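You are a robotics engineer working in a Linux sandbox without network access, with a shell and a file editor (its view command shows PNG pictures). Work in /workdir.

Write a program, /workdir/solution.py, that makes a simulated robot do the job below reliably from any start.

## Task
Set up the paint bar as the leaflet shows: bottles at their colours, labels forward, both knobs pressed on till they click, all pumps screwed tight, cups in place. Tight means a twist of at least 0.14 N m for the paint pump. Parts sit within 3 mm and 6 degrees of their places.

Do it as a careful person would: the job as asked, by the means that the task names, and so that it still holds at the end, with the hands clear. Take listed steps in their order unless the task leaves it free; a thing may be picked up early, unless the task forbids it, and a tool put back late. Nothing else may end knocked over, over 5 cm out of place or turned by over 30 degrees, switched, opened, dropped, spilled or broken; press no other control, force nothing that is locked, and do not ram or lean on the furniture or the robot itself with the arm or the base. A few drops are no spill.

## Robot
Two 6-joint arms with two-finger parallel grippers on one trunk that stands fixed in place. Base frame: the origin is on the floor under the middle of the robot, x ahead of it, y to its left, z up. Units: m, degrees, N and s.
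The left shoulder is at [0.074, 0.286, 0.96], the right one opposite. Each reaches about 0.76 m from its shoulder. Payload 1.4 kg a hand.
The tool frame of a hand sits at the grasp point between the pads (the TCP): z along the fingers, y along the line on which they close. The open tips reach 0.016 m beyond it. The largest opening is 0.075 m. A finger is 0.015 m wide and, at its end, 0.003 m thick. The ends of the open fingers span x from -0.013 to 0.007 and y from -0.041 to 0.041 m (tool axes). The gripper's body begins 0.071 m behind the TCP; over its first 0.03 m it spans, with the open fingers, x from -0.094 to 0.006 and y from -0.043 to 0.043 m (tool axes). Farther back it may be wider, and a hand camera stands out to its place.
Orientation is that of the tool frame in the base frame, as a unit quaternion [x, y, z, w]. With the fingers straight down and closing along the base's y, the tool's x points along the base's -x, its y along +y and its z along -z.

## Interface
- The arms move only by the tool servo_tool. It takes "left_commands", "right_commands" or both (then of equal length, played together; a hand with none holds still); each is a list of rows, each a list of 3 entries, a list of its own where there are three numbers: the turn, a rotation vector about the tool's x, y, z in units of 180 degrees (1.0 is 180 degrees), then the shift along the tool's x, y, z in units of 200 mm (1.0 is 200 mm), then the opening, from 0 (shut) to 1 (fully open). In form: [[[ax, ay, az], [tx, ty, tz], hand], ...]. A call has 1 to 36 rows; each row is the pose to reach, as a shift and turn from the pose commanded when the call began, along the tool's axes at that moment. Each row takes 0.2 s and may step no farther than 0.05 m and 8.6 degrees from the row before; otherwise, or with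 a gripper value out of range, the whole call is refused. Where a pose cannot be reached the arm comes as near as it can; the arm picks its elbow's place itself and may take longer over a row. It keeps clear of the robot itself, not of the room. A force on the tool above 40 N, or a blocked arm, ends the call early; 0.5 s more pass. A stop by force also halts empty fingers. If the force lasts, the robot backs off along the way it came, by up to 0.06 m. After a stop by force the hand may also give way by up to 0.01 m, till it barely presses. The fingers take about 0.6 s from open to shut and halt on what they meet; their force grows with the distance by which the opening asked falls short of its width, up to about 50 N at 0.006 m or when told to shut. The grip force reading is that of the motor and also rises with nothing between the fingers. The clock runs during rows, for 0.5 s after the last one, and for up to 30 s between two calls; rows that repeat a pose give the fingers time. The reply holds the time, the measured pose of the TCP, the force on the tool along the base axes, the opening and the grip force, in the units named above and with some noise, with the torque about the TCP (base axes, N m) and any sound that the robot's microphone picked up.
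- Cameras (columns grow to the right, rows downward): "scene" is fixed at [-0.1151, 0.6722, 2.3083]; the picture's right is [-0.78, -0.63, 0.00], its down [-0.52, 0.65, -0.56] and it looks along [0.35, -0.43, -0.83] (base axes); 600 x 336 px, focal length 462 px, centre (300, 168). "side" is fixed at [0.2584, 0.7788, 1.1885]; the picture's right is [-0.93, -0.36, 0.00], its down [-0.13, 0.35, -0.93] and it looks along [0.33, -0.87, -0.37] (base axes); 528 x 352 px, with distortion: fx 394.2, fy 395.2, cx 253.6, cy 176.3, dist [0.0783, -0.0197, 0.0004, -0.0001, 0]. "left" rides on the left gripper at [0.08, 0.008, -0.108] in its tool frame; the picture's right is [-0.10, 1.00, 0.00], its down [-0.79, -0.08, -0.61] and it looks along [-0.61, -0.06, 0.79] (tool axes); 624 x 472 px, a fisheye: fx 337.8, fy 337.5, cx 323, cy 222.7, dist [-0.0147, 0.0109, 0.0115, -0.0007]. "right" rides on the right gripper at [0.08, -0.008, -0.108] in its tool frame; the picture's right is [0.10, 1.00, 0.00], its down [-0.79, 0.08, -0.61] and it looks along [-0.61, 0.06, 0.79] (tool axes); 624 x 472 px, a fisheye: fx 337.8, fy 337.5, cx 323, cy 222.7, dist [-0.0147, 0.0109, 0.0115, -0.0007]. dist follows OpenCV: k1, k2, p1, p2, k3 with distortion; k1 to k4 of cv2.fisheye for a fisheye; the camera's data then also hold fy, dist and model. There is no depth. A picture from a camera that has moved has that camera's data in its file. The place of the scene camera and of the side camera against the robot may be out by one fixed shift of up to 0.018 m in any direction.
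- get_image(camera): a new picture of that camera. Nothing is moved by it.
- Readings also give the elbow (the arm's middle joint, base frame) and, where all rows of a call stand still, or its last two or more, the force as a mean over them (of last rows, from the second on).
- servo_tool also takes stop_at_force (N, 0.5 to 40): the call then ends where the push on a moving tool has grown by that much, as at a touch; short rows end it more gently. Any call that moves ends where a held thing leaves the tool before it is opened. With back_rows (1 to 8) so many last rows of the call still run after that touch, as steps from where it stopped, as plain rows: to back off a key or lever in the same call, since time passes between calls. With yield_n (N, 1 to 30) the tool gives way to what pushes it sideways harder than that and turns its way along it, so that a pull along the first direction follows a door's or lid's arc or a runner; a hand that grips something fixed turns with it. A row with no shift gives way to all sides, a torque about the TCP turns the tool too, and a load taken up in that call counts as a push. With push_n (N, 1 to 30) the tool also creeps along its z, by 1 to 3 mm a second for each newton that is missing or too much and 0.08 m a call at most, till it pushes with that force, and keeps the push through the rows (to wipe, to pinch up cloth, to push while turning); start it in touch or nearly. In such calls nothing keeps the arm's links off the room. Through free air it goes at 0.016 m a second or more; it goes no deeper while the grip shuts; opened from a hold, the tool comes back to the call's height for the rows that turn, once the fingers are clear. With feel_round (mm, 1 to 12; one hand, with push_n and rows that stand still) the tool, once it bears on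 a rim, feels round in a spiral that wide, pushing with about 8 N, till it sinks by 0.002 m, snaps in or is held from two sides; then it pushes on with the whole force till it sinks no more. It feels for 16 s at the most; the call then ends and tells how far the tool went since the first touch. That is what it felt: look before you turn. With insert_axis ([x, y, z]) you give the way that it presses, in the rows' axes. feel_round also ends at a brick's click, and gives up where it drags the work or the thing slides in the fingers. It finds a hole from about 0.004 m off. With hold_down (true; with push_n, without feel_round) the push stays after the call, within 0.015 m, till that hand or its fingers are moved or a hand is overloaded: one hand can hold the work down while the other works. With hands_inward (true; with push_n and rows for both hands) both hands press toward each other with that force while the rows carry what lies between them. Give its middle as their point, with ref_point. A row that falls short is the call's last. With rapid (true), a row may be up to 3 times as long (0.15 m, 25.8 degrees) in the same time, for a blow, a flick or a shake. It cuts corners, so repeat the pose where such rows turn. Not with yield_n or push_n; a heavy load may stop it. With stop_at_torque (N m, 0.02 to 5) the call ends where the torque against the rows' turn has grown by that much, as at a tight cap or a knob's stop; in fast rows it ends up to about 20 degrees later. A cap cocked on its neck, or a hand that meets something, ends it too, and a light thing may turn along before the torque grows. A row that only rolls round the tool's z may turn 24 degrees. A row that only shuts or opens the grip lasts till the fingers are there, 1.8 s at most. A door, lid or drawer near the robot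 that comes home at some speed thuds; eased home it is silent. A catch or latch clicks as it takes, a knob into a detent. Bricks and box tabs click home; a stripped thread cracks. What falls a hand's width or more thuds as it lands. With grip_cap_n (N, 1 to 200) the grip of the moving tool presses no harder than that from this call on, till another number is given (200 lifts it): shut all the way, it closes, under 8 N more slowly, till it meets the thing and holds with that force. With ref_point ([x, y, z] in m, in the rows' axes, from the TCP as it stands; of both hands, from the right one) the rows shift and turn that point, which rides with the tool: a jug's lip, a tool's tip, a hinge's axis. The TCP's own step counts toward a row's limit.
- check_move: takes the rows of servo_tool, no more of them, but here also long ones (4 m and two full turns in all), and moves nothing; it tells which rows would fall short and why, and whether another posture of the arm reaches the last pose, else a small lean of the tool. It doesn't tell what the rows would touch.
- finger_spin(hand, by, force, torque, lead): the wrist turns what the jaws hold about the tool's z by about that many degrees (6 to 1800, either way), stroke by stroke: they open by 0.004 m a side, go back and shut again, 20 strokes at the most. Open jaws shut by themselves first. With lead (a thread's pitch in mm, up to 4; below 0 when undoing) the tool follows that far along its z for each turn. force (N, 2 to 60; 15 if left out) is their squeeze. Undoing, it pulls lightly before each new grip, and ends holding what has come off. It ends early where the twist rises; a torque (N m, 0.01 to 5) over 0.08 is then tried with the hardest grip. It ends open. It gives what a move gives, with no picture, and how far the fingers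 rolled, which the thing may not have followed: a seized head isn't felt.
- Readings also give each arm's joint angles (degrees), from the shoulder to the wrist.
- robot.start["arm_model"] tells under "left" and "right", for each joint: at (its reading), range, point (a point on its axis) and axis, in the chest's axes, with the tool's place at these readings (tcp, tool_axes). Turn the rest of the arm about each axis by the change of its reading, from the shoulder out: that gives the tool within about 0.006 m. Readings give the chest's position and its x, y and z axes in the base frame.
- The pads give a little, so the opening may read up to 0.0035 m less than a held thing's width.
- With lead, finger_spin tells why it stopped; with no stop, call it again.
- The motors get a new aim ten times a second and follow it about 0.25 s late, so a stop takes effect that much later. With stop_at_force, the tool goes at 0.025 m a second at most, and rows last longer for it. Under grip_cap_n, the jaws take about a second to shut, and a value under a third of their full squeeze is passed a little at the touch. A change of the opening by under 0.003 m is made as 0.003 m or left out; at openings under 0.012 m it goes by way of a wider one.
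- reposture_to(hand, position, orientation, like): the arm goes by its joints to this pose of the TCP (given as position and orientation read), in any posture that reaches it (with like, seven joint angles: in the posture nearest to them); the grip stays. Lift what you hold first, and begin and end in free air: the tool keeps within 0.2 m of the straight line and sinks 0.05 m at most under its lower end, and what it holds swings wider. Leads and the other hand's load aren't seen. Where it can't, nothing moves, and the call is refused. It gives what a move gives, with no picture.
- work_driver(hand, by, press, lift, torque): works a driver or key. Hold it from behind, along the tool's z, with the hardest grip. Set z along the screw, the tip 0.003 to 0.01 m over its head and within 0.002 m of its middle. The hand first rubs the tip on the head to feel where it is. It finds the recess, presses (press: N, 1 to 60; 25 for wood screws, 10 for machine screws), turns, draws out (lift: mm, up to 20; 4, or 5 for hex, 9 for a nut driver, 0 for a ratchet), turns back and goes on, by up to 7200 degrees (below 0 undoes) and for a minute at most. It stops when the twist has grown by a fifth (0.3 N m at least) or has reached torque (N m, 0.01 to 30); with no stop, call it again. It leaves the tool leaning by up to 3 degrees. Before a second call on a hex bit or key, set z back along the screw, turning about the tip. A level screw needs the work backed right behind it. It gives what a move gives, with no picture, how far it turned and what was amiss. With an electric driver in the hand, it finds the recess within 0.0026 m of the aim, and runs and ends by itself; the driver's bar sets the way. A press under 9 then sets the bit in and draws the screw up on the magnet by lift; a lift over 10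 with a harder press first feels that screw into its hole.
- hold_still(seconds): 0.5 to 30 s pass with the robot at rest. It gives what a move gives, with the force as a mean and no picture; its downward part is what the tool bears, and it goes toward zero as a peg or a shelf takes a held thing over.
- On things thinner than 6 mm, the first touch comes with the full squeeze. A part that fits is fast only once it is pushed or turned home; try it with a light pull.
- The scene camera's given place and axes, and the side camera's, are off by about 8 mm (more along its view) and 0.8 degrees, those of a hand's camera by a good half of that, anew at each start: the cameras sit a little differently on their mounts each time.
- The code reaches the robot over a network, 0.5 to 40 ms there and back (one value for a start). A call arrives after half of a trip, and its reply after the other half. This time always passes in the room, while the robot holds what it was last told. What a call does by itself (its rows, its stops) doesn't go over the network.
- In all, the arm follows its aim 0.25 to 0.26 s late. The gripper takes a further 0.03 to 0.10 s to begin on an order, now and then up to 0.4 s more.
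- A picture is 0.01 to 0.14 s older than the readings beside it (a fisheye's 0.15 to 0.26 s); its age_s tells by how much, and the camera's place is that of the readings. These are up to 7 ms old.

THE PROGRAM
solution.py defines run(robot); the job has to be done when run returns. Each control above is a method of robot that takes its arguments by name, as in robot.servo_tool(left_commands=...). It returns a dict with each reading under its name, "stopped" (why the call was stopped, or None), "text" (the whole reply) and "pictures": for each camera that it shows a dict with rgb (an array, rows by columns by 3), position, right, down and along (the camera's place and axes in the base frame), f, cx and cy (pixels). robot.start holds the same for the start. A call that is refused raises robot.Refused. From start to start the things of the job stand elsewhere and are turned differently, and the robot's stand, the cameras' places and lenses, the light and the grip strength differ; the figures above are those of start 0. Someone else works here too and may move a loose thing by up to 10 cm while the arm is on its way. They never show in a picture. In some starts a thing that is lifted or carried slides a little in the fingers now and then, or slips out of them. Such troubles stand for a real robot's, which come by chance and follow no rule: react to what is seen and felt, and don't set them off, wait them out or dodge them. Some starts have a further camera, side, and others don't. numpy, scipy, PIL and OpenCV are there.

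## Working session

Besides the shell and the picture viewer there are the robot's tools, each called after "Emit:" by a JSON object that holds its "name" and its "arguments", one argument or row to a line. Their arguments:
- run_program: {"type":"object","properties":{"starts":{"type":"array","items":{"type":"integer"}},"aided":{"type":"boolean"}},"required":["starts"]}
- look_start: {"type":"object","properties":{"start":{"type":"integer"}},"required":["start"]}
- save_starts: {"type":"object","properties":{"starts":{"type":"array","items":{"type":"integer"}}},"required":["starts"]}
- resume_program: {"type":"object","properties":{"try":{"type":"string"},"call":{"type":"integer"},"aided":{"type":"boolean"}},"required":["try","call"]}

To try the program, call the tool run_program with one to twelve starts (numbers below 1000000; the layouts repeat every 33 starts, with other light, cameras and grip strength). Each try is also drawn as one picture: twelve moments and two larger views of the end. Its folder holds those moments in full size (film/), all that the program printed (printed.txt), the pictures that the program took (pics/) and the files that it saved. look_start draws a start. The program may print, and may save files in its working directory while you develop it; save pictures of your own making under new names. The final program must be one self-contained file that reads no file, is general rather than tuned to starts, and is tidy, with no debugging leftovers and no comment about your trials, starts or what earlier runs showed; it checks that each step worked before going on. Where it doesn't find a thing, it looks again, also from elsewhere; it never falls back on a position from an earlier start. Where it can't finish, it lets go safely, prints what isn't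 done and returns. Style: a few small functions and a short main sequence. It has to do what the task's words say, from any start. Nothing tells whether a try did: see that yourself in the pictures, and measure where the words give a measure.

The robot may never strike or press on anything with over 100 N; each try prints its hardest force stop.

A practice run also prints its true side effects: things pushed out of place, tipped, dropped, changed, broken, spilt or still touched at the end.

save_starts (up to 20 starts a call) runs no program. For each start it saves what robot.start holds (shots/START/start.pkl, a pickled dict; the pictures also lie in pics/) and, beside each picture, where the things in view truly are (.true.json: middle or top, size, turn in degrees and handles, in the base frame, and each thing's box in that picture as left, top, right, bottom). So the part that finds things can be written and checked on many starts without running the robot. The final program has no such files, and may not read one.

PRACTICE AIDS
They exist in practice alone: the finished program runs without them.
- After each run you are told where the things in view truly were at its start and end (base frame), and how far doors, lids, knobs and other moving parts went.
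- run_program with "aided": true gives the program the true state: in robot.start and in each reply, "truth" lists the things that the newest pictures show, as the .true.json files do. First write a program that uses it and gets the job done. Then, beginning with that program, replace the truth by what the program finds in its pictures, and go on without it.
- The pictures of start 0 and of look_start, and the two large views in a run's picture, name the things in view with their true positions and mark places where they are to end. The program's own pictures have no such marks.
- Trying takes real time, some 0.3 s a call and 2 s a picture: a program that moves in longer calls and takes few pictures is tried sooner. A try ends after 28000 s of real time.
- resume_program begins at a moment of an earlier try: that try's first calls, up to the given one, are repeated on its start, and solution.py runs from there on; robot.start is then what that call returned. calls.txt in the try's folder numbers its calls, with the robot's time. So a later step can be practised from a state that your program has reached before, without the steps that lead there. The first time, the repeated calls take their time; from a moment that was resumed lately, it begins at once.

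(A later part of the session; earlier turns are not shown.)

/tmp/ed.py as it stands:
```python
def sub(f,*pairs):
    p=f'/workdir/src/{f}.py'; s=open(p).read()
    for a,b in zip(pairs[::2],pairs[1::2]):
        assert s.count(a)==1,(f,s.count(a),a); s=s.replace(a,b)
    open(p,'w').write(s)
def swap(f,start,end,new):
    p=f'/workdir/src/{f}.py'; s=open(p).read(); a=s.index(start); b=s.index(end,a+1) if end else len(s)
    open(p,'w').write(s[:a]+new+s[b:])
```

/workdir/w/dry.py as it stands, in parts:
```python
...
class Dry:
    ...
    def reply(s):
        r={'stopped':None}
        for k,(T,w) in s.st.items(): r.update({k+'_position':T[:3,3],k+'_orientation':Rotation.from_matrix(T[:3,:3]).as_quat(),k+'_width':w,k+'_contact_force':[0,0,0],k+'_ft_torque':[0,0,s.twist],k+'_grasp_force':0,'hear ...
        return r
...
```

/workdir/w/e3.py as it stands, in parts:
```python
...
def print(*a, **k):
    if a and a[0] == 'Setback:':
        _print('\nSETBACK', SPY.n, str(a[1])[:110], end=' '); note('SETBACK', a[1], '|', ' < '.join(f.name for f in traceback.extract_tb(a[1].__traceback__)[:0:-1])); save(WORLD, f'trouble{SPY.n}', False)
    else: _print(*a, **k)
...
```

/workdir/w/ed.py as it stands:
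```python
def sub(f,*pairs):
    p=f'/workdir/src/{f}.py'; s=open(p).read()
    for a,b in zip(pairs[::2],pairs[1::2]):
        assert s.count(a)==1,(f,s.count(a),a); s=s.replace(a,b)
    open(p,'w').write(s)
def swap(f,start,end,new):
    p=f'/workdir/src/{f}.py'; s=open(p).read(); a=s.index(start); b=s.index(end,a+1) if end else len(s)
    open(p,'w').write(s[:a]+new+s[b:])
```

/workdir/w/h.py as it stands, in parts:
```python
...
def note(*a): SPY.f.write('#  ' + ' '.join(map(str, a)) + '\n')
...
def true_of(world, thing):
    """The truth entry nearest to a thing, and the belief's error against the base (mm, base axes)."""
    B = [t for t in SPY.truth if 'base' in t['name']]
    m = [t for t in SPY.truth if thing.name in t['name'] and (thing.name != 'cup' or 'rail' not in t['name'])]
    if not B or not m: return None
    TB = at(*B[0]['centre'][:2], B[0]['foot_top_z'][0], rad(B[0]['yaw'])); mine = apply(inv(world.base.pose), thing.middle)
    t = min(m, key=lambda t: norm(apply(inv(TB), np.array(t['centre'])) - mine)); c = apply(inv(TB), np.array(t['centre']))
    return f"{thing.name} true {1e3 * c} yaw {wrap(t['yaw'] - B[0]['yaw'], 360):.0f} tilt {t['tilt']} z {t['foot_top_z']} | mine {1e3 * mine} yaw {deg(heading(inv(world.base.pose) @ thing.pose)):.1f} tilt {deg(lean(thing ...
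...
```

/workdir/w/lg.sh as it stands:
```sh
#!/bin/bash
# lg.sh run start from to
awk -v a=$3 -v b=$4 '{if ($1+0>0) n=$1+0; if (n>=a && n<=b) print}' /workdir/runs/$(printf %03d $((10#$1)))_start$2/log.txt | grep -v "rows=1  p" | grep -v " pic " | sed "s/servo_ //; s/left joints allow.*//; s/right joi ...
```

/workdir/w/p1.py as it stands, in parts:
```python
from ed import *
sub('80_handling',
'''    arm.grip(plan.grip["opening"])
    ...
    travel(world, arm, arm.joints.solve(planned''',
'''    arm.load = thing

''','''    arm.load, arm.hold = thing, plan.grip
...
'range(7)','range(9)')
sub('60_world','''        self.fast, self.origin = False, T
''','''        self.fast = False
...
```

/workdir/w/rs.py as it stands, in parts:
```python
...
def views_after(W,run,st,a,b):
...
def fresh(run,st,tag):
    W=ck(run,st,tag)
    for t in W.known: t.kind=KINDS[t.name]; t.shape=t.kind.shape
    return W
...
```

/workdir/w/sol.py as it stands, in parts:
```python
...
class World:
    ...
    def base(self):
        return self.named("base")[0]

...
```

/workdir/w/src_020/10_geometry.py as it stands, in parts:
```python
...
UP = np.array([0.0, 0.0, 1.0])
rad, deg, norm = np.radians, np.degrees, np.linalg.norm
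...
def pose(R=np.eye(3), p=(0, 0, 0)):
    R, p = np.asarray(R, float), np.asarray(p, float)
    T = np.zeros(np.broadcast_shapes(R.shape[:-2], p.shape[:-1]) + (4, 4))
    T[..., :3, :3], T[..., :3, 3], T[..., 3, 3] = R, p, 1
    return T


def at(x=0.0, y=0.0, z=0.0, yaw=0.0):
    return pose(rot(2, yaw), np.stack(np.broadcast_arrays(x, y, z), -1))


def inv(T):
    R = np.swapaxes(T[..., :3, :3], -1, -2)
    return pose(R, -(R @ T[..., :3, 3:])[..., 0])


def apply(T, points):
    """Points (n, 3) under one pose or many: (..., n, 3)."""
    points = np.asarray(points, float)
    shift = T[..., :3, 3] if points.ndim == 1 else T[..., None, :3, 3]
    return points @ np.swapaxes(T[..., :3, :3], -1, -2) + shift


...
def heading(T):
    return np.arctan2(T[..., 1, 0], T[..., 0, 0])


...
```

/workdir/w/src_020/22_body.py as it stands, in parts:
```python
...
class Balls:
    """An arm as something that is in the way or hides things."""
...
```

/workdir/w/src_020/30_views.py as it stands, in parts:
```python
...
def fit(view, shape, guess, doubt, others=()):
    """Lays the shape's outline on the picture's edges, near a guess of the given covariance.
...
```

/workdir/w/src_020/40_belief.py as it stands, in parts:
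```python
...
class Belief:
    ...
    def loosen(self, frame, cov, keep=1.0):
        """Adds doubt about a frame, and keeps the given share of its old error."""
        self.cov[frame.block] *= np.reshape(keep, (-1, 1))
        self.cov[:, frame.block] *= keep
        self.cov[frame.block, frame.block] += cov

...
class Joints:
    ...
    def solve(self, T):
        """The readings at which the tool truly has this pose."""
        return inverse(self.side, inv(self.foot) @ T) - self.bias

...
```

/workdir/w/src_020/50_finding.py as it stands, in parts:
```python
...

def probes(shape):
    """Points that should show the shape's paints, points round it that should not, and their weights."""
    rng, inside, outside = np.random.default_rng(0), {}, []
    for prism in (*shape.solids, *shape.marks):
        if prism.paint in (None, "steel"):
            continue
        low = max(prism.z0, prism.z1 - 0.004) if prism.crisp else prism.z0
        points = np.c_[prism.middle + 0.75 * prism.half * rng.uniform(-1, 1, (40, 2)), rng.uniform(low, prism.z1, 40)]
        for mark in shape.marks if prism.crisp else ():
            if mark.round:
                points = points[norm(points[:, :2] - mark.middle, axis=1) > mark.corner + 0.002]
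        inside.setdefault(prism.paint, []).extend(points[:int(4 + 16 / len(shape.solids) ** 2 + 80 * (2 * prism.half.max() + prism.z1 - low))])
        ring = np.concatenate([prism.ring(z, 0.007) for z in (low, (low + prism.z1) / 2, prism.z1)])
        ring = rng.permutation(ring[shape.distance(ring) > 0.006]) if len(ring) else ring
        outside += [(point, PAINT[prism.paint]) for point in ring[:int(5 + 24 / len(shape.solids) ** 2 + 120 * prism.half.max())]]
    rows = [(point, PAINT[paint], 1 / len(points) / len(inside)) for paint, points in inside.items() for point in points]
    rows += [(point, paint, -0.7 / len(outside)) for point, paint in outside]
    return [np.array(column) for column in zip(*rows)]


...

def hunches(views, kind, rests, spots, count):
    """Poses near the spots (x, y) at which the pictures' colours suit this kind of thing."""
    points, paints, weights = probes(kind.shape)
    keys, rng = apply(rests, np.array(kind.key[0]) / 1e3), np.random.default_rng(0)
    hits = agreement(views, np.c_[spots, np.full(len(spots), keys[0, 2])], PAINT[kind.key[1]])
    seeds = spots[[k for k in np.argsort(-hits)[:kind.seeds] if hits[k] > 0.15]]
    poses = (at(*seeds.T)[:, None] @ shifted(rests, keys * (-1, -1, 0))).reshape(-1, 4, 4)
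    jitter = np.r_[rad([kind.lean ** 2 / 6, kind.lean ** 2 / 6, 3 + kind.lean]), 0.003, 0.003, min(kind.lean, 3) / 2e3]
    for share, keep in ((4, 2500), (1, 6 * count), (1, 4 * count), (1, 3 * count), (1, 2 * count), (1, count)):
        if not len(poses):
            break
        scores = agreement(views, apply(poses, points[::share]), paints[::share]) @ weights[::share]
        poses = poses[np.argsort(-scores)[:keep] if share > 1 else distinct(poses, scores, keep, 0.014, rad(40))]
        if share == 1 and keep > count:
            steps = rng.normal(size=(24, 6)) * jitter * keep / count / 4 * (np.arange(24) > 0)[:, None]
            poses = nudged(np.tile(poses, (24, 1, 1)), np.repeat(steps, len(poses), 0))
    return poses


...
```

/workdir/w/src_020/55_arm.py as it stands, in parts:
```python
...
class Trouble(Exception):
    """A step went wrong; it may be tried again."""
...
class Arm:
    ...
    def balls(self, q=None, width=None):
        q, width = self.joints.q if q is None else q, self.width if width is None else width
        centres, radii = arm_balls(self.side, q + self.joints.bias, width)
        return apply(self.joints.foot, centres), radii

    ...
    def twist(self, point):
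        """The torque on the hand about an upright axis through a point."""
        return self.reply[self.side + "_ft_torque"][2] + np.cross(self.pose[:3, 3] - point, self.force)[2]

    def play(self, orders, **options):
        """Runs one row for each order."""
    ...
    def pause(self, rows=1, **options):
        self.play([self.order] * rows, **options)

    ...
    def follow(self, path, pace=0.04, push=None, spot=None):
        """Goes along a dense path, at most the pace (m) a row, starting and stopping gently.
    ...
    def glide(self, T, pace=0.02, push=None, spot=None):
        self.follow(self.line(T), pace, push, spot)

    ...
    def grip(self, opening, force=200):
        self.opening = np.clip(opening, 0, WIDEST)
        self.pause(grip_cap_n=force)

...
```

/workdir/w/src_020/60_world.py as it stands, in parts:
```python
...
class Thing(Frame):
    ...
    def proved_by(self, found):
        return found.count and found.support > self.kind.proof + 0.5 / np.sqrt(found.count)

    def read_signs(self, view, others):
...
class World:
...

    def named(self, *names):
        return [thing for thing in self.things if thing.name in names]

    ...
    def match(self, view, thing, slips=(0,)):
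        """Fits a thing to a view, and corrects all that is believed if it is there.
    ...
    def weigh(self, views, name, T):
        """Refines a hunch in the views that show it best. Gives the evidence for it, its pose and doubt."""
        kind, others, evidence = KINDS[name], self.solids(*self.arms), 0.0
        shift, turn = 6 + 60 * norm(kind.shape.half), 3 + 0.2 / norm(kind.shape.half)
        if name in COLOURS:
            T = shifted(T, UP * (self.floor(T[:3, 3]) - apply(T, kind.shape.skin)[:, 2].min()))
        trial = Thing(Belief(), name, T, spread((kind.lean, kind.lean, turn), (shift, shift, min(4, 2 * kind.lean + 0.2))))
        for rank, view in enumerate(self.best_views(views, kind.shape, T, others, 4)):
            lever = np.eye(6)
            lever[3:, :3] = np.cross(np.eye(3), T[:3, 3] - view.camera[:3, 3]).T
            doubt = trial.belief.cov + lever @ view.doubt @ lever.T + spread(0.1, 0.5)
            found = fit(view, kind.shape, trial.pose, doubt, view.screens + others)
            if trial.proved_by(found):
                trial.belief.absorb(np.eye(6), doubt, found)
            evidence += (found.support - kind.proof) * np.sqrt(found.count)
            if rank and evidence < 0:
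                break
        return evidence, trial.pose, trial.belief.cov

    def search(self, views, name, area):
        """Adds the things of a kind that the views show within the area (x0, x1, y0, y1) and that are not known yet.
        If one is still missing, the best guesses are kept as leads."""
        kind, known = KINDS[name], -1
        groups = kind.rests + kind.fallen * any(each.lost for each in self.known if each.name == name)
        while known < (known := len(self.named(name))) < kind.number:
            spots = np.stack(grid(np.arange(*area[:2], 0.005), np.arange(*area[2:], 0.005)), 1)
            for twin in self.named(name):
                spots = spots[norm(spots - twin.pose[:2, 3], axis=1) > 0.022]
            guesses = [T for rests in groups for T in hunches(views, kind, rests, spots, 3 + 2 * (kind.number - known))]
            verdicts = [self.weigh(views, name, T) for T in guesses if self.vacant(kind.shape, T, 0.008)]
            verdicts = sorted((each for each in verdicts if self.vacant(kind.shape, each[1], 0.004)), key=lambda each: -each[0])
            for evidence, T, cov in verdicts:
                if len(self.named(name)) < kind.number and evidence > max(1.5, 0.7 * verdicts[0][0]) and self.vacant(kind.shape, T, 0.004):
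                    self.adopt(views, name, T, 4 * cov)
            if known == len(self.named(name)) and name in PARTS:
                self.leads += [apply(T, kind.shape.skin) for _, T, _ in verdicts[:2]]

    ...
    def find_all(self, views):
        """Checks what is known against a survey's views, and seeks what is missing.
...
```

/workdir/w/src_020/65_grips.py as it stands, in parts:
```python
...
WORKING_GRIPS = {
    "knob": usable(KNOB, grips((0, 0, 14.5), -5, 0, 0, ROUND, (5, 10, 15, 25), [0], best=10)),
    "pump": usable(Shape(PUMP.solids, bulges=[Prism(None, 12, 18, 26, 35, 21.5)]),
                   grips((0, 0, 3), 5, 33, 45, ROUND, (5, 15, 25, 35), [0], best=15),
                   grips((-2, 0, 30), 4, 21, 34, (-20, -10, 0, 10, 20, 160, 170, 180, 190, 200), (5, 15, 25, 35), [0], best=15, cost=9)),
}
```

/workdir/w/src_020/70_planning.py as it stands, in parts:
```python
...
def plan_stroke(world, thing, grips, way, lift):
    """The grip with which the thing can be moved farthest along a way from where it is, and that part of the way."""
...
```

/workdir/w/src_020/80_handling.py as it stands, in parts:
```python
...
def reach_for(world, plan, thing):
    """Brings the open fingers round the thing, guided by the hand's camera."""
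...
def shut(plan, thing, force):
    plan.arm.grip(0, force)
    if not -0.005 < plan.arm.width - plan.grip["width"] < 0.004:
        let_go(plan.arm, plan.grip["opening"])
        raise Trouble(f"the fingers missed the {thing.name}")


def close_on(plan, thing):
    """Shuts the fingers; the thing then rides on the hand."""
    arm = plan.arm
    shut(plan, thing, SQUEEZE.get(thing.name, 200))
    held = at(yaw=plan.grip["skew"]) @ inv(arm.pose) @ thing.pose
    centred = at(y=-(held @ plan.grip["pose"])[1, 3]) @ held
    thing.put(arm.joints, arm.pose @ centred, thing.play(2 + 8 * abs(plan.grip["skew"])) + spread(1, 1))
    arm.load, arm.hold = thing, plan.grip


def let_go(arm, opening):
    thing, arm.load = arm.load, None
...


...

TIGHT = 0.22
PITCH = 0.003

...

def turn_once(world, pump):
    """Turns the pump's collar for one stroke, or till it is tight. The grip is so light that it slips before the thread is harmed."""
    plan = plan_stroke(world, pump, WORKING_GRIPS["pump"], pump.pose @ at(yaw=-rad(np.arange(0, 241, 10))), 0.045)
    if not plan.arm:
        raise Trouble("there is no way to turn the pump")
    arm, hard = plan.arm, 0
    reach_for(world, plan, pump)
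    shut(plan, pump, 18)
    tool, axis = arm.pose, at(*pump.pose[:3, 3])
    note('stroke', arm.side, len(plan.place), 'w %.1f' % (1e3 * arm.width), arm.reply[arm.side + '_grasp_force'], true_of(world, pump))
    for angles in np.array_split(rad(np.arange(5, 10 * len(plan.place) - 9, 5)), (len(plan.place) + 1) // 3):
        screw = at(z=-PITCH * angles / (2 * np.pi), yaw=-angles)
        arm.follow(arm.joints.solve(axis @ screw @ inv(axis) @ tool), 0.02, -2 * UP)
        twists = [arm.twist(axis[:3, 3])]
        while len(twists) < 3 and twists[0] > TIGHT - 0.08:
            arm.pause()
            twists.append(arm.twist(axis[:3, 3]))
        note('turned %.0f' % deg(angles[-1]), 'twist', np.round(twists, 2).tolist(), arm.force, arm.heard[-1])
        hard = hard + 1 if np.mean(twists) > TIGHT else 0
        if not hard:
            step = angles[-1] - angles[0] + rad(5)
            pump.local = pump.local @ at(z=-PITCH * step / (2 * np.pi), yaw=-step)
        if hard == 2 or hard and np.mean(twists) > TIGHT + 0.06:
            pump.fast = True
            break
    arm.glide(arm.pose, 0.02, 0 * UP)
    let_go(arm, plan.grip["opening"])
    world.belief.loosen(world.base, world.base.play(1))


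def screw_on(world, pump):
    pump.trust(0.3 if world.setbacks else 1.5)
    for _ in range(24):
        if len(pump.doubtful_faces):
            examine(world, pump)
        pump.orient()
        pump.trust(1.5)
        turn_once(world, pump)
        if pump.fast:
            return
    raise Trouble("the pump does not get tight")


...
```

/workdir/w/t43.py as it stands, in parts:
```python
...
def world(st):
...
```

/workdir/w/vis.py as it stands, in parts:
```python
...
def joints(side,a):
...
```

```bash
cd /workdir/w; W=200 ./lg.sh 020 18 772 867 | grep "^#" | head -40; L=$(ls ../runs/020_start18/v_*.pkl | sed 's/.*v_//; s/.pkl//' | sort -n | awk '$1>815 && $1<=900' | tr '\n' ' '); echo $L; python sv.py 20 18 $(echo $L | tr ' ' '\n' | tail -5 | head -4)
```

```text
# done pump true [-98.4 36.7 102. ] yaw 171 tilt 0 z [0.771, 0.914] | mine [-98.9 36.6 102.5] yaw 90.0 tilt 0.1
# [pump7] call 772 t=1019 cpu=68
# look 777 r pum 0.46/122(1)
# take pump right cost 4.0 tilt 4 w 6 signs [14.4 14. 8.8 0.4]
# look 781 r pum 0.66/23(1)
# look 784 r pum 0.58/19(0)
# look 789 r 
# width 4.7 pump true [415.8 100.8 29. ] yaw -61 tilt 89 z [0.747, 0.792] | mine [416.6 102.7 29.1] yaw -62.4 tilt 89.4
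# look 798 r pum 0.44/45(2)
# look 804 r pum 0.39/64!(1)
# look 808 r pum 0.59/129(3)
# take pump right cost 2.6 tilt 32 w 33 signs [ 1.2 0.3 -0.3 -0.5]
# look 814 r pum 0.78/27(1)
# look 818 r pum 0.95/15(0)
# look 824 r pum 0.85/27(8)
# width 32.0 pump true [343.8 44. 26. ] yaw 86 tilt 90 z [0.74, 0.791] | mine [351.8 45.9 25.8] yaw 86.3 tilt 90.0
# look 833 r pum 0.36/105!(7) blu 0.45/21(1) kno 0.73/30(1) kno 0.64/17(1) pum 0.49/58(0)
# look 835 l bas 0.50/81(1) pum 0.42/61(2) yel 0.61/45(2) whi 0.94/13(1) pla 0.57/102(0) kno 0.72/30(3) pum 0.55/68(0)
# look 838 r pum 0.37/103!(6) blu 0.51/17(1) kno 0.67/21(1) kno 0.66/16(1) pum 0.49/56(0)
# look 840 l bas 0.51/81(0) pum 0.40/58(1) yel 0.62/46(2) whi 0.95/13(1) pla 0.56/102(0) kno 0.77/30(3) pum 0.58/68(0)
# dip [0. 0.] [ 3.6 -1.9 -12.6]
# look 845 r bas 0.67/27(0) pum 0.39/57!(6) blu 0.56/36(0) red 0.54/44(1) yel 0.56/47(1) whi 0.31/32!(1) pla 0.57/111(0) kno 0.63/28(3) kno 0.75/20(4) pum 0.45/73(0)
# look 847 l bas 0.51/80(0) yel 0.55/15(0) whi 0.96/13(2) pla 0.56/53(0) kno 0.74/30(3) pum 0.59/68(0)
# dip [0. 0.] [ 0. -0.1 -2.9]
# dip [0.5 2. ] [ 1.5 2.9 -2.8]
# dip [1.5 1.5] [0.6 3.9 7.1]
# dip [1.5 2.6] [ 1.6 2.3 -0.3]
818 824 833 835 838 840 845 847 896 898 900
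```

View /workdir/w/a.png

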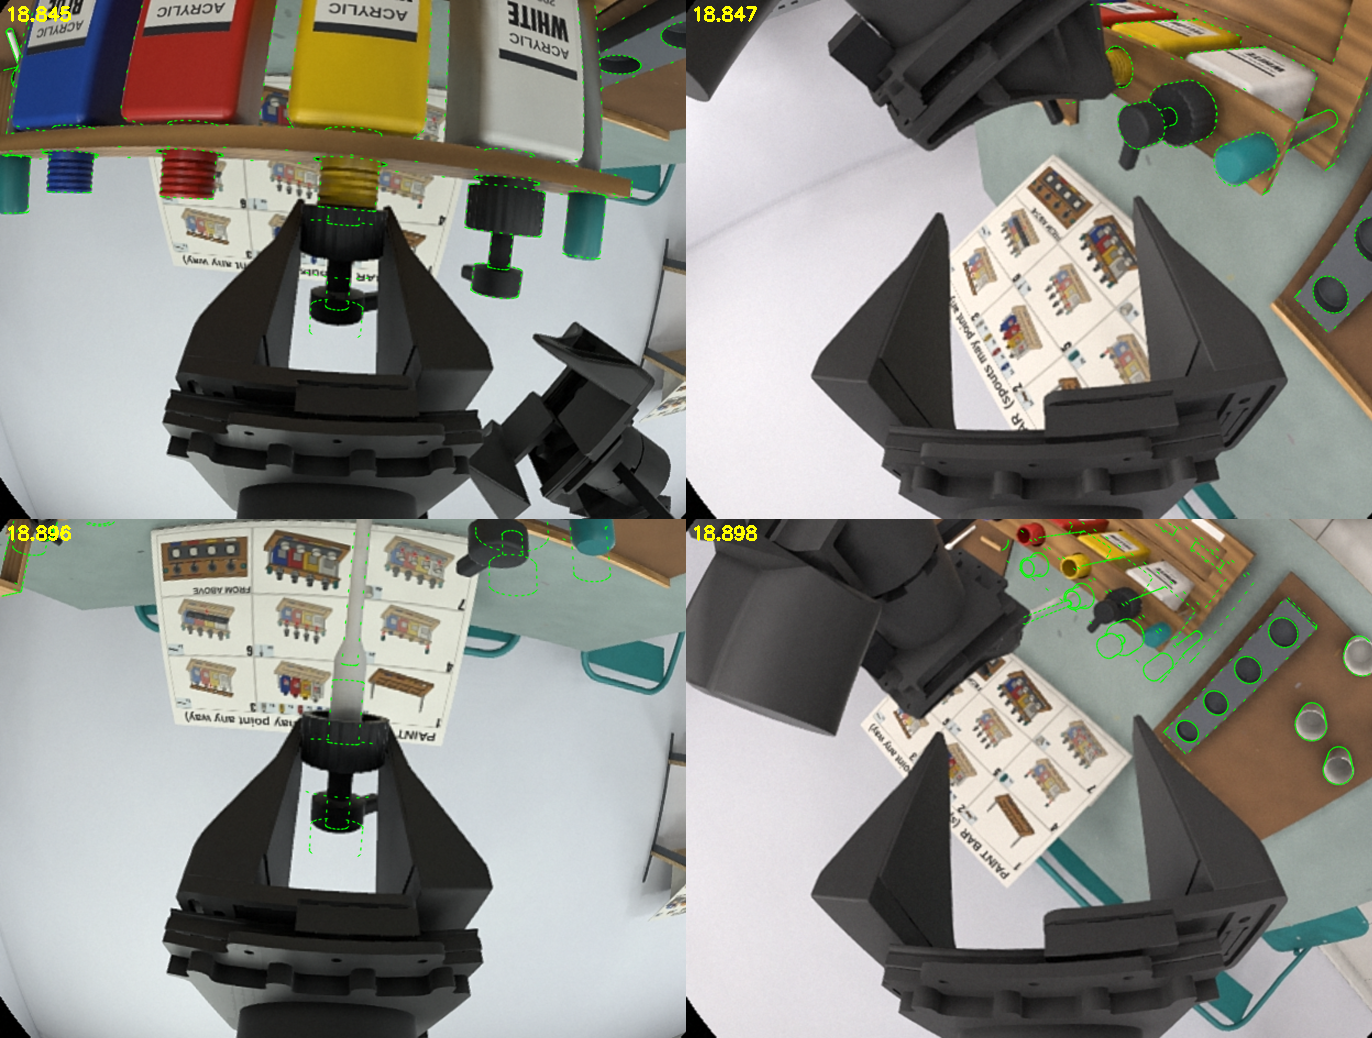

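```bash
cd /workdir/w; cat rs.py; cat ../src/30_views.py | sed -n 60,135p
```

```text
# rebuild the views of the survey that follows a checkpoint
from vis import *
import glob,json
def views_after(W,run,st,a,b):
    V=[]
    fs=sorted(glob.glob(f'/workdir/runs/{int(run):03d}_start{st}/pics/*.png'),key=lambda s:int(s.split('/')[-1].split('_')[0]))
    for f in fs:
        n,side=f.split('/')[-1][:-4].split('_')
        if not a<int(n)<=b or side not in SIDES: continue
        p=json.load(open(f[:-3]+'json')); p['rgb']=cv2.imread(f)[...,::-1]; arm=W.arms[side=='right']; q0=arm.joints.q
        arm.joints.stand_at(inverse(side,read_camera(p)@inv(arm.mount))); arm.width=WIDEST; v=arm.snap(p); v.screens=[(Balls(*W.other(arm).balls(posture(W.other(arm),*SURVEY[-1]))),np.eye(4))]; v.n=int(n); V.append(v)
    return V
def fresh(run,st,tag):
    W=ck(run,st,tag)
    for t in W.known: t.kind=KINDS[t.name]; t.shape=t.kind.shape
    return W
if __name__=='__main__':
    W=fresh(18,6,'trouble1826'); V=views_after(W,18,6,1826,1879); print([v.n for v in V]); W.recall(V,[W.base]); W.recall(V)
    print(W.base.pose[:3,3],[ (t.name,t.pose[:3,3]) for t in W.named('rack','right tray')])
    kind=KINDS['pump']; spots=np.stack(grid(np.arange(W.edge,0.85,0.005),np.arange(-0.77,0.6,0.005)),1)
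    for tw in W.named('pump'): spots=spots[norm(spots-tw.pose[:2,3],axis=1)>0.022]
    for rests in kind.rests:
        for T in hunches(V,kind,rests,spots,5):
            e,T2,_=W.weigh(V,'pump',T); print(T[:3,3],T[:3,2],'%.1f'%e,W.vacant(PUMP,T,0.008))
    def votes(self, points, paints):
        """How well the picture agrees that the points have these paints, and whether it shows them at all."""
        rows, columns = self.index(self.pixels(points))
        shown = self.free[rows, columns]
        return self.chances[rows // 2, columns // 2, paints] * shown / 255, shown

    def edges_near(self, pixels, normals, paints, reach):
        """The best edges across each normal: their offsets in pixels, and their merits from 0 to 1."""
        steps = np.arange(-reach - 3, reach + 4)
        line = pixels[:, None] + steps[:, None] * normals[:, None]
        sideways = np.array([-2.0, -1, 0, 1, 2])[:, None, None] * (normals[:, ::-1] * [1, -1])[:, None, None]
        colours = self.colours(line[:, None] + sideways).mean(1)
        change = norm(colours[:, 2:] - colours[:, :-2], axis=-1)
        before, here, after = change[:, 1:-3], change[:, 2:-2], change[:, 3:-1]
        inner, outer = tint(colours[:, 1:-5], self.table), tint(colours[:, 5:-1], self.table)
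        contrast = np.minimum(norm((inner - outer) * [2, 2, 1], axis=-1), 2.5 * here / (colours[:, 3:-3].mean(-1) + 25))
        merits = contrast ** 2 / (contrast ** 2 + 0.15 ** 2) * (here >= before) * (here > after) * self.shows(line[:, 3:-3])
        inside = np.minimum(strangeness(inner, paints[:, None]), strangeness(tint(colours[:, :-6], self.table), paints[:, None]))
        alike = np.exp(-norm((inner - outer)[..., :2], axis=-1) / 0.08)
        merits *= np.where(paints[:, None] < 0, 0.7, (1 - 0.5 * alike) / (1 + (inside / 14) ** 2))
        offsets = steps[3:-3] + np.clip((before - after) / (2 * (before + after - 2 * here) - 1e-6), -0.5, 0.5)
        best = np.argsort(-merits, 1)[:, :2 + reach // 4]
        return np.take_along_axis(offsets, best, 1), np.take_along_axis(merits, best, 1)

    def outline(self, shape, T, others=()):
        """The shape's visible edge points: pixels, normals, paints, and the shift along the normals for a nudge."""
        points, tangents, outwards, paints = shape.edges(apply(inv(T), self.camera[:3, 3]))
        seen = self.sees(apply(T, points), [(shape, T), *others])
        placed = apply(T, points[seen])
        pixels = self.pixels(placed)
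        slopes = (self.pixels(placed[:, None] + 1e-5 * np.eye(3)) - pixels[:, None]) / 1e-5
        along, out = (np.einsum("ni,nij->nj", v[seen] @ T[:3, :3].T, slopes) for v in (tangents, outwards))
        normals = unit(along)[:, ::-1] * [1, -1]
        normals *= np.where((normals * out).sum(1) < 0, -1, 1)[:, None]
        shifts = np.einsum("nij,nj->ni", slopes, normals)
        return pixels, normals, paints[seen], np.c_[np.cross(placed - T[:3, 3], shifts), shifts]


Fit = namedtuple("Fit", "pose information pull support count")
BLUR = 0.3


def best_step(offsets, merits, slopes, start, blur):
    """From many first guesses, the step that lays the outline on most edges."""
    tries, size = 40 if blur > 1 else 1, len(start)
    steps = start + np.random.default_rng(0).normal(size=(tries, size)) * np.linspace(0, 1.5, tries)[:, None]
    pairs = (slopes[:, :, None] * slopes[:, None]).reshape(len(slopes), -1)
    for width in np.geomspace(blur, 0.7, 9):
        near = merits * np.exp(-0.5 * ((offsets - ((steps - start) @ slopes.T)[..., None]) / width) ** 2)
        total = near.sum(-1) + 1e-9
        weights = np.minimum(total, 1) / (2 * width ** 2)
        aims = (near * offsets).sum(-1) / total + slopes @ start
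        steps = np.linalg.solve((weights @ pairs).reshape(-1, size, size) + np.eye(size), ((weights * aims) @ slopes)[..., None])[..., 0]
    best = np.argmax(near.max(-1).sum(1) - 0.5 * (steps ** 2).sum(1))
    return steps[best], near[best].max(-1), aims[best]


def fit(view, shape, guess, doubt, others=()):
    """Lays the shape's outline on the picture's edges, near a guess of the given covariance.
    The step is in units of that doubt; its last entry lets blur swell or shrink the outline."""
    values, vectors = np.linalg.eigh(doubt)
    root, step, reach = vectors * np.sqrt(np.maximum(values, 0)), np.zeros(7), 60
    while True:
        pixels, normals, paints, slopes = view.outline(shape, nudged(guess, root @ step[:6]), others)
        if len(pixels) < 8:
            return Fit(guess, np.zeros((6, 6)), np.zeros(6), 0.0, 0)
        reach = int(np.clip(3 * np.percentile(norm(slopes @ root, axis=1), 80), 3, max(reach // 2, 3)))
        offsets, merits = view.edges_near(pixels, normals, paints, reach)
        swell = np.full(len(pixels), BLUR)
        step, hits, aims = best_step(offsets - BLUR * step[6], merits, np.c_[slopes @ root, swell], step, max(reach / 4, 1))
        if reach == 3:
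            weights = hits / (0.15 + 0.012 * len(hits))
            weighted = slopes.T * weights - np.outer(slopes.T @ weights, weights) / (weights.sum() + BLUR ** -2)
            return Fit(nudged(guess, root @ step[:6]), weighted @ slopes, weighted @ aims, hits.mean(), len(hits))
```

```bash
cd /workdir/w; cat > sup.py <<'EOF'
import re,glob,sys,numpy as np,collections
D=collections.defaultdict(list)
for f in sorted(g for r in sys.argv[1:] for g in glob.glob(f'/workdir/runs/{r}_start*/log.txt')):
    held=None
    for l in open(f):
        if m:=re.match(r'#  take (\w+) (\w)',l): cand=(m[1][:3],m[2]); held=None
        if l.startswith('#  width'): held=cand
        if l.startswith(('#  sits','#  SETBACK')): held=None
        if held and (m:=re.match(r'#  look (\d+) (\w) (.*)',l)):
            if k:=re.search(held[0]+r' ([\d.]+)/(\d+)(!?)\((\d+)',m[3]): D[held[0],m[2]==held[1]].append((float(k[1]),int(k[2]),k[3]=='!',int(k[4])))
for k,v in sorted(D.items()):
    v=np.array(v,float); big=v[v[:,1]>25]
    if len(big): print(k,len(v),'unproved %.2f'%big[:,2].mean(),'support',np.percentile(big[:,0],[2,10,50,90]).round(2),'count',np.percentile(v[:,1],[10,50,90]),'moves>5: %.2f'%(v[:,3]>5).mean())
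EOF
python sup.py 018 020
```

```text
('blu', False) 60 unproved 0.03 support [0.37 0.4  0.46 0.56] count [40.  57.5 65.2] moves>5: 0.00
('blu', True) 62 unproved 0.00 support [0.38 0.41 0.47 0.56] count [56.  62.  67.9] moves>5: 0.02
('cup', False) 120 unproved 0.46 support [0.28 0.32 0.52 0.64] count [10.  23.5 26.1] moves>5: 0.03
('cup', True) 141 unproved 0.07 support [0.4  0.52 0.62 0.7 ] count [11. 18. 27.] moves>5: 0.00
('kno', False) 129 unproved 0.00 support [0.65 0.7  0.79 0.85] count [16.8 21.  27. ] moves>5: 0.02
('kno', True) 174 unproved 0.11 support [0.45 0.6  0.71 0.77] count [10. 16. 30.] moves>5: 0.03
('pla', False) 46 unproved 0.00 support [0.54 0.56 0.6  0.66] count [ 94.5 127.5 171. ] moves>5: 0.00
('pla', True) 46 unproved 0.00 support [0.52 0.54 0.57 0.59] count [ 58.5  69.  112. ] moves>5: 0.00
('pum', False) 317 unproved 0.09 support [0.33 0.4  0.5  0.6 ] count [21. 58. 97.] moves>5: 0.01
('pum', True) 433 unproved 0.09 support [0.35 0.39 0.46 0.55] count [ 42.  61. 113.] moves>5: 0.03
('rai', False) 32 unproved 0.00 support [0.56 0.6  0.63 0.66] count [ 68.8  98.5 141.2] moves>5: 0.00
('rai', True) 42 unproved 0.00 support [0.5  0.52 0.56 0.59] count [ 66.  120.5 147. ] moves>5: 0.02
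('red', False) 55 unproved 0.00 support [0.5  0.54 0.64 0.72] count [42.4 60.  67. ] moves>5: 0.02
('red', True) 61 unproved 0.00 support [0.42 0.44 0.53 0.62] count [45. 59. 71.] moves>5: 0.00
('whi', False) 55 unproved 0.04 support [0.34 0.43 0.5  0.57] count [46.8 64.  79. ] moves>5: 0.02
('whi', True) 75 unproved 0.23 support [0.06 0.28 0.45 0.56] count [52.4 67.  91. ] moves>5: 0.05
('yel', False) 51 unproved 0.00 support [0.5  0.56 0.65 0.73] count [48. 65. 75.] moves>5: 0.00
('yel', True) 51 unproved 0.00 support [0.39 0.45 0.55 0.62] count [63. 69. 79.] moves>5: 0.00
```

```bash
cd /workdir/w; W=170 ./lg.sh 020 19 85 190 | grep "^#" | head -30; echo; W=170 ./lg.sh 020 18 80 175 | grep "^#" | head -30
```

```text
# look 95 r bas 0.58/346(3)
# take white left cost 1.9 tilt 45 w 22 signs [ 2.1 -1.5 0. -0.5]
# look 102 l whi 0.43/81(2)
# look 105 l whi 0.40/80(1)
# look 110 l whi 0.48/71(1)
# width 23.2 white true [-317. 226. 101.] yaw 5 tilt 0 z [0.773, 0.909] | mine [-317. 232.4 101.5] yaw 4.1 tilt 0.4
# look 117 l bas 0.20/88!(3) whi 0.45/70(1)
# look 119 r bas 0.10/154!(2) whi 0.53/64(7)
# SETBACK the white is not to be seen over its seat | line_up < lower_in < insert < install
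# [trouble119] call 119 t=161 cpu=26
# look 121 l whi 0.44/70(4)
# missing []
# look 154 l whi 0.37/67(1) yel 0.16/45!(1)
# look 160 l whi 0.40/77(2)
# look 167 r bas 0.55/356(3)
# look 170 r bas 0.55/340(0)
# look 183 r bas 0.54/372(1)
# take white left cost 1.8 tilt 45 w 22 signs [ 1. -2.4 -0.5 -0.1]
# look 189 l whi 0.36/80(2)

# look 81 l whi 0.56/102(3) cup 0.23/37!(1)
# look 85 l whi 0.46/101(1)
# take white left cost 2.3 tilt 45 w 22 signs [ 0. 0. -2.1 -1.2]
# look 89 l whi 0.46/86(2)
# look 93 l whi 0.44/86(1)
# look 102 l whi 0.48/68(1)
# width 23.0 white true [-321.1 168.6 101. ] yaw -95 tilt 1 z [0.772, 0.909] | mine [-324.4 169.4 100.8] yaw 176.8 tilt 2.1
# look 109 l bas 0.46/214(2) whi 0.47/58(1)
# look 111 r bas 0.62/250(1) whi 0.44/81(1)
# look 115 l bas 0.47/208(2) whi 0.47/58(0)
# look 117 r bas 0.63/250(0) whi 0.45/82(1)
# SETBACK the white is the wrong way round | line_up < lower_in < insert < install
# [trouble117] call 117 t=166 cpu=23
# look 119 l whi 0.47/58(0)
# missing []
# look 154 l whi 0.41/71(1)
# look 160 l whi 0.48/90(2)
# take white left cost 2.9 tilt 45 w 22 signs [ 0. -2.6 -5. -1.1]
# look 165 l whi 0.31/73!(1)
# look 169 l whi 0.30/74!(1)
# look 174 l whi 0.28/62!(1)
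# width 23.0 white true [-478.1 172.4 98. ] yaw -171 tilt 0 z [0.77, 0.906] | mine [-480.7 171.6 99.4] yaw -170.1 tilt 0.7
```

```bash
cd /workdir/w; cat > p2.py <<'EOF'
from ed import *
swap('80_handling','def turn_once(','def screw_on(','''def twist_on(arm, pump, stroke):
    """Turns the gripped collar by this many degrees, or till it resists. Tells whether it is tight."""
    tool, axis, hard = arm.pose, at(*pump.pose[:3, 3]), 0
    for angles in np.array_split(rad(np.arange(5, stroke + 1, 5)), (stroke + 20) // 30):
        screw = at(z=-PITCH * angles / (2 * np.pi), yaw=-angles)
        arm.follow(arm.joints.solve(axis @ screw @ inv(axis) @ tool), 0.02, -2 * UP)
        twists = [arm.twist(axis[:3, 3])]
        while len(twists) < 3 and twists[0] > 0.13:
            arm.pause()
            twists.append(arm.twist(axis[:3, 3]))
        note('turned %.0f' % deg(angles[-1]), 'twist', np.round(twists, 2).tolist(), arm.force, arm.heard[-1])
        if np.mean(twists) > (TIGHT if hard else TIGHT + 0.05):
            return True
        if hard or arm.width < arm.hold["width"] - 0.005:
            break
        if not (hard := np.mean(twists) > SEATED):
            step = angles[-1] - angles[0] + rad(5)
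            pump.local = pump.local @ at(z=-PITCH * step / (2 * np.pi), yaw=-step)
    return False


def turn_once(world, pump):
    """One stroke on the pump's collar. The grip is so light that it slips before the thread is harmed."""
    plan = plan_stroke(world, pump, WORKING_GRIPS["pump"], pump.pose @ at(yaw=-rad(np.arange(0, 241, 10))), 0.045)
    if not (arm := plan.arm):
        raise Trouble("there is no way to turn the pump")
    reach_for(world, plan, pump)
    shut(plan, pump, 18)
    note('stroke', arm.side, len(plan.place), 'w %.1f' % (1e3 * arm.width), arm.reply[arm.side + '_grasp_force'], true_of(world, pump))
    try:
        pump.fast = twist_on(arm, pump, 10 * len(plan.place) - 10)
        arm.glide(arm.pose, 0.02, 0 * UP)
    finally:
        let_go(arm, plan.grip["opening"])
        world.belief.loosen(world.base, world.base.play(1))


''')
sub('80_handling','TIGHT = 0.22\n','SEATED, TIGHT = 0.17, 0.22\n',
'''    plan.arm.grip(0, force)
''','''    plan.arm.grip(0, force)
    plan.arm.hold = plan.grip
''','''    arm.load, arm.hold = thing, plan.grip
''','''    arm.load = thing
''')
sub('60_world','''        return found.count and found.support > self.kind.proof + 0.5 / np.sqrt(found.count)
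''','''        """Less proof is asked of a thing that is felt between the fingers."""
        proof = self.kind.proof * (0.8 if isinstance(self.parent, Joints) else 1)
        return found.count and found.support > proof + 0.5 / np.sqrt(found.count)
''',
'''    def named(self, *names):''','''    def riders(self, name):
        """The shapes that go along with a thing of this kind, and their poses on it."""
        return [(each.shape, each.local) for each in self.known if name == "base" and each.parent and each.parent is self.base]

    def named(self, *names):''',
'''            found = fit(view, kind.shape, trial.pose, doubt, view.screens + others)
''','''            riders = [(shape, trial.pose @ local) for shape, local in self.riders(name)]
            found = fit(view, kind.shape, trial.pose, doubt, view.screens + others + riders)
''',
'''hunches(views, kind, rests, spots, 3 + 2 * (kind.number - known))]''','''hunches(views, kind, rests, spots, 3 + 2 * (kind.number - known), self.riders(name))]''')
sub('50_finding','''def hunches(views, kind, rests, spots, count):
    """Poses near the spots (x, y) at which the pictures' colours suit this kind of thing."""
    points, paints, weights = probes(kind.shape)
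''','''def hunches(views, kind, rests, spots, count, riders):
    """Poses near the spots (x, y) at which the pictures' colours suit this kind of thing and what rides on it."""
    points, paints, weights = map(np.concatenate, zip(probes(kind.shape, np.eye(4)), *(probes(*rider) for rider in riders[:5])))
''','def probes(shape):','def probes(shape, T):','''    return [np.array(column) for column in zip(*rows)]
''','''    points, paints, weights = map(np.array, zip(*rows))
    return apply(T, points), paints, weights
''')
EOF
python p2.py; cat > t61.py <<'EOF'
from rs import *
for tag,a,b in (('trouble898',901,926),('trouble926',926,956),('trouble956',956,985)):
    W=fresh(20,18,tag); V=views_after(W,20,18,a,b); t=time.time()
    right=W.arms[1]
    for v in V:
        if v.arm is not right: v.screens=[(Balls(*right.balls()),np.eye(4))]
    V=[v for v in V if v.arm is not right]
    print(tag,len(V),W.base.pose[:3,3],W.base.lost)
    try: W.find_all(V)
    except Trouble as e: print(e)
    print('  ->',W.base.pose[:3,3],deg(heading(W.base.pose)),W.base.lost,[t.name for t in W.known if t.lost],'%.0f s'%(time.time()-t))
EOF
python t61.py
```

```text
Traceback (most recent call last):
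  File "/workdir/w/t61.py", line 3, in <module>
    W=fresh(20,18,tag); V=views_after(W,20,18,a,b); t=time.time()
                                                      ^^^^
NameError: name 'time' is not defined. Did you forget to import 'time'?
```

```bash
cd /workdir/w; sed -i '1a import time' t61.py; python t61.py; grep -A3 "trouble898\]" ../runs/020_start18/log.txt | cut -c1-150 | head -3
```

```text
trouble898 1 [ 0.4  -0.03  0.74] False
  -> [ 0.4  -0.03  0.74] -90.05764916889011 False [] 0 s
trouble926 0 [ 0.4  -0.03  0.74] True
the base is not to be seen
  -> [ 0.4  -0.03  0.74] -90.05780109902827 True ['base'] 0 s
trouble956 8 [ 0.4  -0.03  0.74] True
  -> [ 0.37 -0.05  0.74] -91.72691997840963 False [] 1 s
#  [trouble898] call 898 t=1247 cpu=82
899 t=1247.6 servo_ r rows=1  p=[ 432.2   12.4 1004.8] F=[0.4, 0.2, -1.1] M=[0.0, 0.0, -0.01] w=31.7  
900 pic right
```

```bash
cd /workdir/w; W=150 ./lg.sh 020 13 304 580 | grep "^#" | grep -v "# look" | head -50; echo; W=150 ./lg.sh 020 15 368 800 | grep "^#" | grep -v "# look" | grep -v "# dip" | head -30;  echo; W=150 ./lg.sh 020 12 430 700 | grep "^#" | grep -v "# look" | grep -v "# dip" | head -30
```

```text
# sits 0.3
# done plate true [ 1. 30. 121.] yaw 0 tilt 0 z [0.857, 0.865] | mine [ 0. 31. 121.5] yaw 180.0 tilt 0.1
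# [plate4] call 304 t=376 cpu=39
# take knob right cost 3.5 tilt 0 w 29 signs [ 0.6 -0. ]
# width 29.4 knob true [315. -12. 21.] yaw 3 tilt 90 z [0.749, 0.774] | mine [314.5 -12.9 22.1] yaw -95.9 tilt 90.8
# take knob right cost 3.4 tilt 20 w 18 signs [ 1. -0.4]
# width 17.0 knob true [491. -16. 18.] yaw -96 tilt 89 z [0.745, 0.77] | mine [491.7 -18.6 18.8] yaw -159.8 tilt 91.7
# dip [0. 0.] [-2.1 2.8 -0.1]
# dip [ 0.3 -0. ] [ 1. -0.2 -9.1]
# sits 16.1 knob true [-143. 32. 157.] yaw -7 tilt 6 z [0.88, 0.913] | mine [-144.3 31.2 157.5] yaw 150.2 tilt 0.6
# dip [0. 0.] [-0.1 0.2 -1.3]
# dip [ 0.2 -1.9] [ 0.8 -0.7 -8.2]
# sits 15.5 knob true [-143. 31. 157.] yaw -7 tilt 6 z [0.881, 0.913] | mine [-143.3 30.9 156.9] yaw 150.3 tilt 1.1
# dip [0. 0.] [ 0.2 -1.8 -8.9]
# sits 14.9 knob true [-141.4 33.4 157. ] yaw -8 tilt 6 z [0.881, 0.913] | mine [-142.7 32.2 156.2] yaw 150.0 tilt 1.5
# SETBACK the knob does not sit in its seat | insert < install
# [trouble432] call 432 t=550 cpu=49
# missing []
# dip [0. 0.] [-2.9 0.8 -0.1]
# dip [0.4 1.2] [ 0.9 2.8 -0.1]
# dip [1.5 1.5] [0.7 2. 0.4]
# dip [2.3 4.1] [2.2 4.5 0.3]
# dip [-1.5 -1.5] [-4. -1.4 0.5]
# dip [-0.8 0.8] [-1.5 2. 0.7]
# dip [ 1.5 -1.5] [ 0.4 -2.1 0.5]
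# dip [ 1.9 -0.1] [ 1.7 -0. -0.4]
# dip [-1.5 1.5] [-4.7 3.6 0.7]
# dip [-3.2 3.7] [-6.2 6.5 1.1]
# dip [0. 0.] [ 0.6 -0.7 -11.8]
# sits -0.7 knob true [-142.5 32.5 142. ] yaw -18 tilt 2 z [0.867, 0.897] | mine [-143.3 31.6 140.7] yaw 139.7 tilt 0.6
# sits -0.4
# press 8 [-0.2 -0.3 -1.1] [-0.1 0.9 10.2] None
# press 14 [-0.6 -0.4 -2. ] [-0.5 0.5 15.1] None
# press 20 [-0.6 -0.7 -3.3] [ 1.1 0.3 20.6] snap
# done knob true [-142.5 32.5 141. ] yaw -17 tilt 0 z [0.866, 0.896] | mine [-143.6 30.9 141.1] yaw 140.0 tilt 0.1
# [knob5] call 574 t=813 cpu=55
# take knob right cost 3.3 tilt 41 w 18 signs [ 0.7 -2.6]

# sits 0.7
# done plate true [ 0.5 30. 121. ] yaw 179 tilt 0 z [0.857, 0.865] | mine [ 0. 31. 121.5] yaw 180.0 tilt 0.1
# [plate4] call 368 t=469 cpu=44
# take knob right cost 2.4 tilt 37 w 18 signs [ 0.2 -1.6]
# width 16.6 knob true [294.8 -15.1 15. ] yaw -135 tilt 90 z [0.742, 0.767] | mine [275.6 68.2 26. ] yaw -60.3 tilt 86.0
# sits 5.5 knob true [294.8 -15.1 15. ] yaw -135 tilt 90 z [0.742, 0.767] | mine [-143.3 31.2 146.8] yaw 69.9 tilt 1.2
# sits 4.8 knob true [294.8 -14.1 15. ] yaw -135 tilt 90 z [0.742, 0.767] | mine [-143.5 31.1 146.1] yaw 70.2 tilt 1.1
# sits 4.7 knob true [294.8 -13.1 15. ] yaw -135 tilt 90 z [0.742, 0.767] | mine [-143.1 30.9 145.9] yaw 69.9 tilt 1.6
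# SETBACK the knob does not sit in its seat | insert < install
# [trouble510] call 510 t=746 cpu=49
# missing []
# sits 5.6 knob true [294.6 -17.3 15. ] yaw -136 tilt 90 z [0.742, 0.767] | mine [-143.5 31.1 146.8] yaw 70.5 tilt 1.5
# sits 5.6 knob true [293.6 -15.3 15. ] yaw -136 tilt 90 z [0.742, 0.767] | mine [-143. 31.2 147. ] yaw 70.5 tilt 0.8
# sits 6.3 knob true [293.3 -20.4 15. ] yaw -137 tilt 90 z [0.742, 0.767] | mine [-142.9 31. 147.6] yaw 70.1 tilt 1.3
# SETBACK the knob does not sit in its seat | insert < install
# [trouble654] call 654 t=940 cpu=56
# missing []
# take knob right cost 2.8 tilt 27 w 18 signs [ 0.1 -27.5]
# width 16.6 knob true [293.3 -20.4 15. ] yaw -137 tilt 90 z [0.742, 0.767] | mine [492.4 88.7 13.1] yaw -107.7 tilt 87.0
# sits 0.9 knob true [293.3 -20.4 15. ] yaw -137 tilt 90 z [0.742, 0.767] | mine [-142.7 31.3 142.2] yaw 70.0 tilt 1.2
# sits -1.4
# press 8 [-1. -1.4 -1.6] [-0.5 0.3 8.3] None
# press 14 [-2. -2.7 -2.9] [ 0.2 0.3 11.9] None
# press 20 [-3. -3.7 -5.3] [ 0.1 1. 17.1] snap
# done knob true [293.3 -20.4 15. ] yaw -137 tilt 90 z [0.742, 0.767] | mine [-143.3 30.8 141.4] yaw 70.0 tilt 0.2
# [knob5] call 794 t=1166 cpu=63
# take knob right cost 3.3 tilt 3 w 18 signs [ 3.1 -2.9]

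# done knob true [-143. 31. 141.] yaw 116 tilt 0 z [0.866, 0.896] | mine [-143.7 30.6 140.9] yaw -130.0 tilt 0.1
# [knob5] call 430 t=553 cpu=45
# take knob right cost 3.6 tilt 38 w 18 signs [ 5. -0.3]
# width 16.9 knob true [-143. 31. 141.] yaw 116 tilt 0 z [0.866, 0.896] | mine [287.5 125.2 21.9] yaw -97.8 tilt 92.0
# take knob right cost 2.9 tilt 12 w 29 signs [ 0.4 -0. ]
# width 29.2 knob true [-143. 31. 141.] yaw 116 tilt 0 z [0.866, 0.896] | mine [234.2 170.8 31. ] yaw 92.6 tilt 68.5
# take knob right cost 2.4 tilt 20 w 29 signs [ 1.5 -1.2]
# width 29.2 knob true [-143. 31. 141.] yaw 116 tilt 0 z [0.866, 0.896] | mine [240.2 88.2 22.8] yaw -159.9 tilt 89.7
# take knob right cost 2.4 tilt 20 w 29 signs [ 1.6 -1.4]
# width 29.2 knob true [-143. 31. 141.] yaw 116 tilt 0 z [0.866, 0.896] | mine [501.1 39.5 18.3] yaw -107.2 tilt 89.7
# take knob right cost 4.7 tilt 1 w 18 signs [ 1. -0.9]
# width 16.6 knob true [-143. 31. 141.] yaw 116 tilt 0 z [0.866, 0.896] | mine [476.3 27.6 17.4] yaw -164.1 tilt 89.3
# SETBACK there is no way to seat the knob | fetch < install
# [trouble573] call 573 t=715 cpu=70
# missing []
# take knob right cost 2.7 tilt 49 w 18 signs [ 1.5 -1.6]
# width 16.9 knob true [-143. 31. 141.] yaw 116 tilt 0 z [0.866, 0.896] | mine [489.3 -32.8 17.2] yaw -141.7 tilt 89.7
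# sits 0.3 knob true [-143. 31. 141.] yaw 117 tilt 0 z [0.866, 0.896] | mine [142.6 31.5 141.7] yaw 180.0 tilt 1.0
# sits 0.2
# press 8 [-0.4 -0.2 -0.5] [ 0.6 -1.3 12.1] None
# press 14 [-0.8 -0.2 -1.5] [ 1. -0.2 17.2] None
# press 20 [-1.2 -0.3 -2.5] [ 0.8 -0.7 20.6] snap
# done knob true [-143. 31. 141.] yaw 117 tilt 0 z [0.866, 0.896] | mine [143. 31. 141.] yaw -180.0 tilt 3.6
# [knob6] call 695 t=886 cpu=76
# take pump right cost 2.7 tilt 17 w 18 signs [14.6 10.3 -1.3 -6.2]
```

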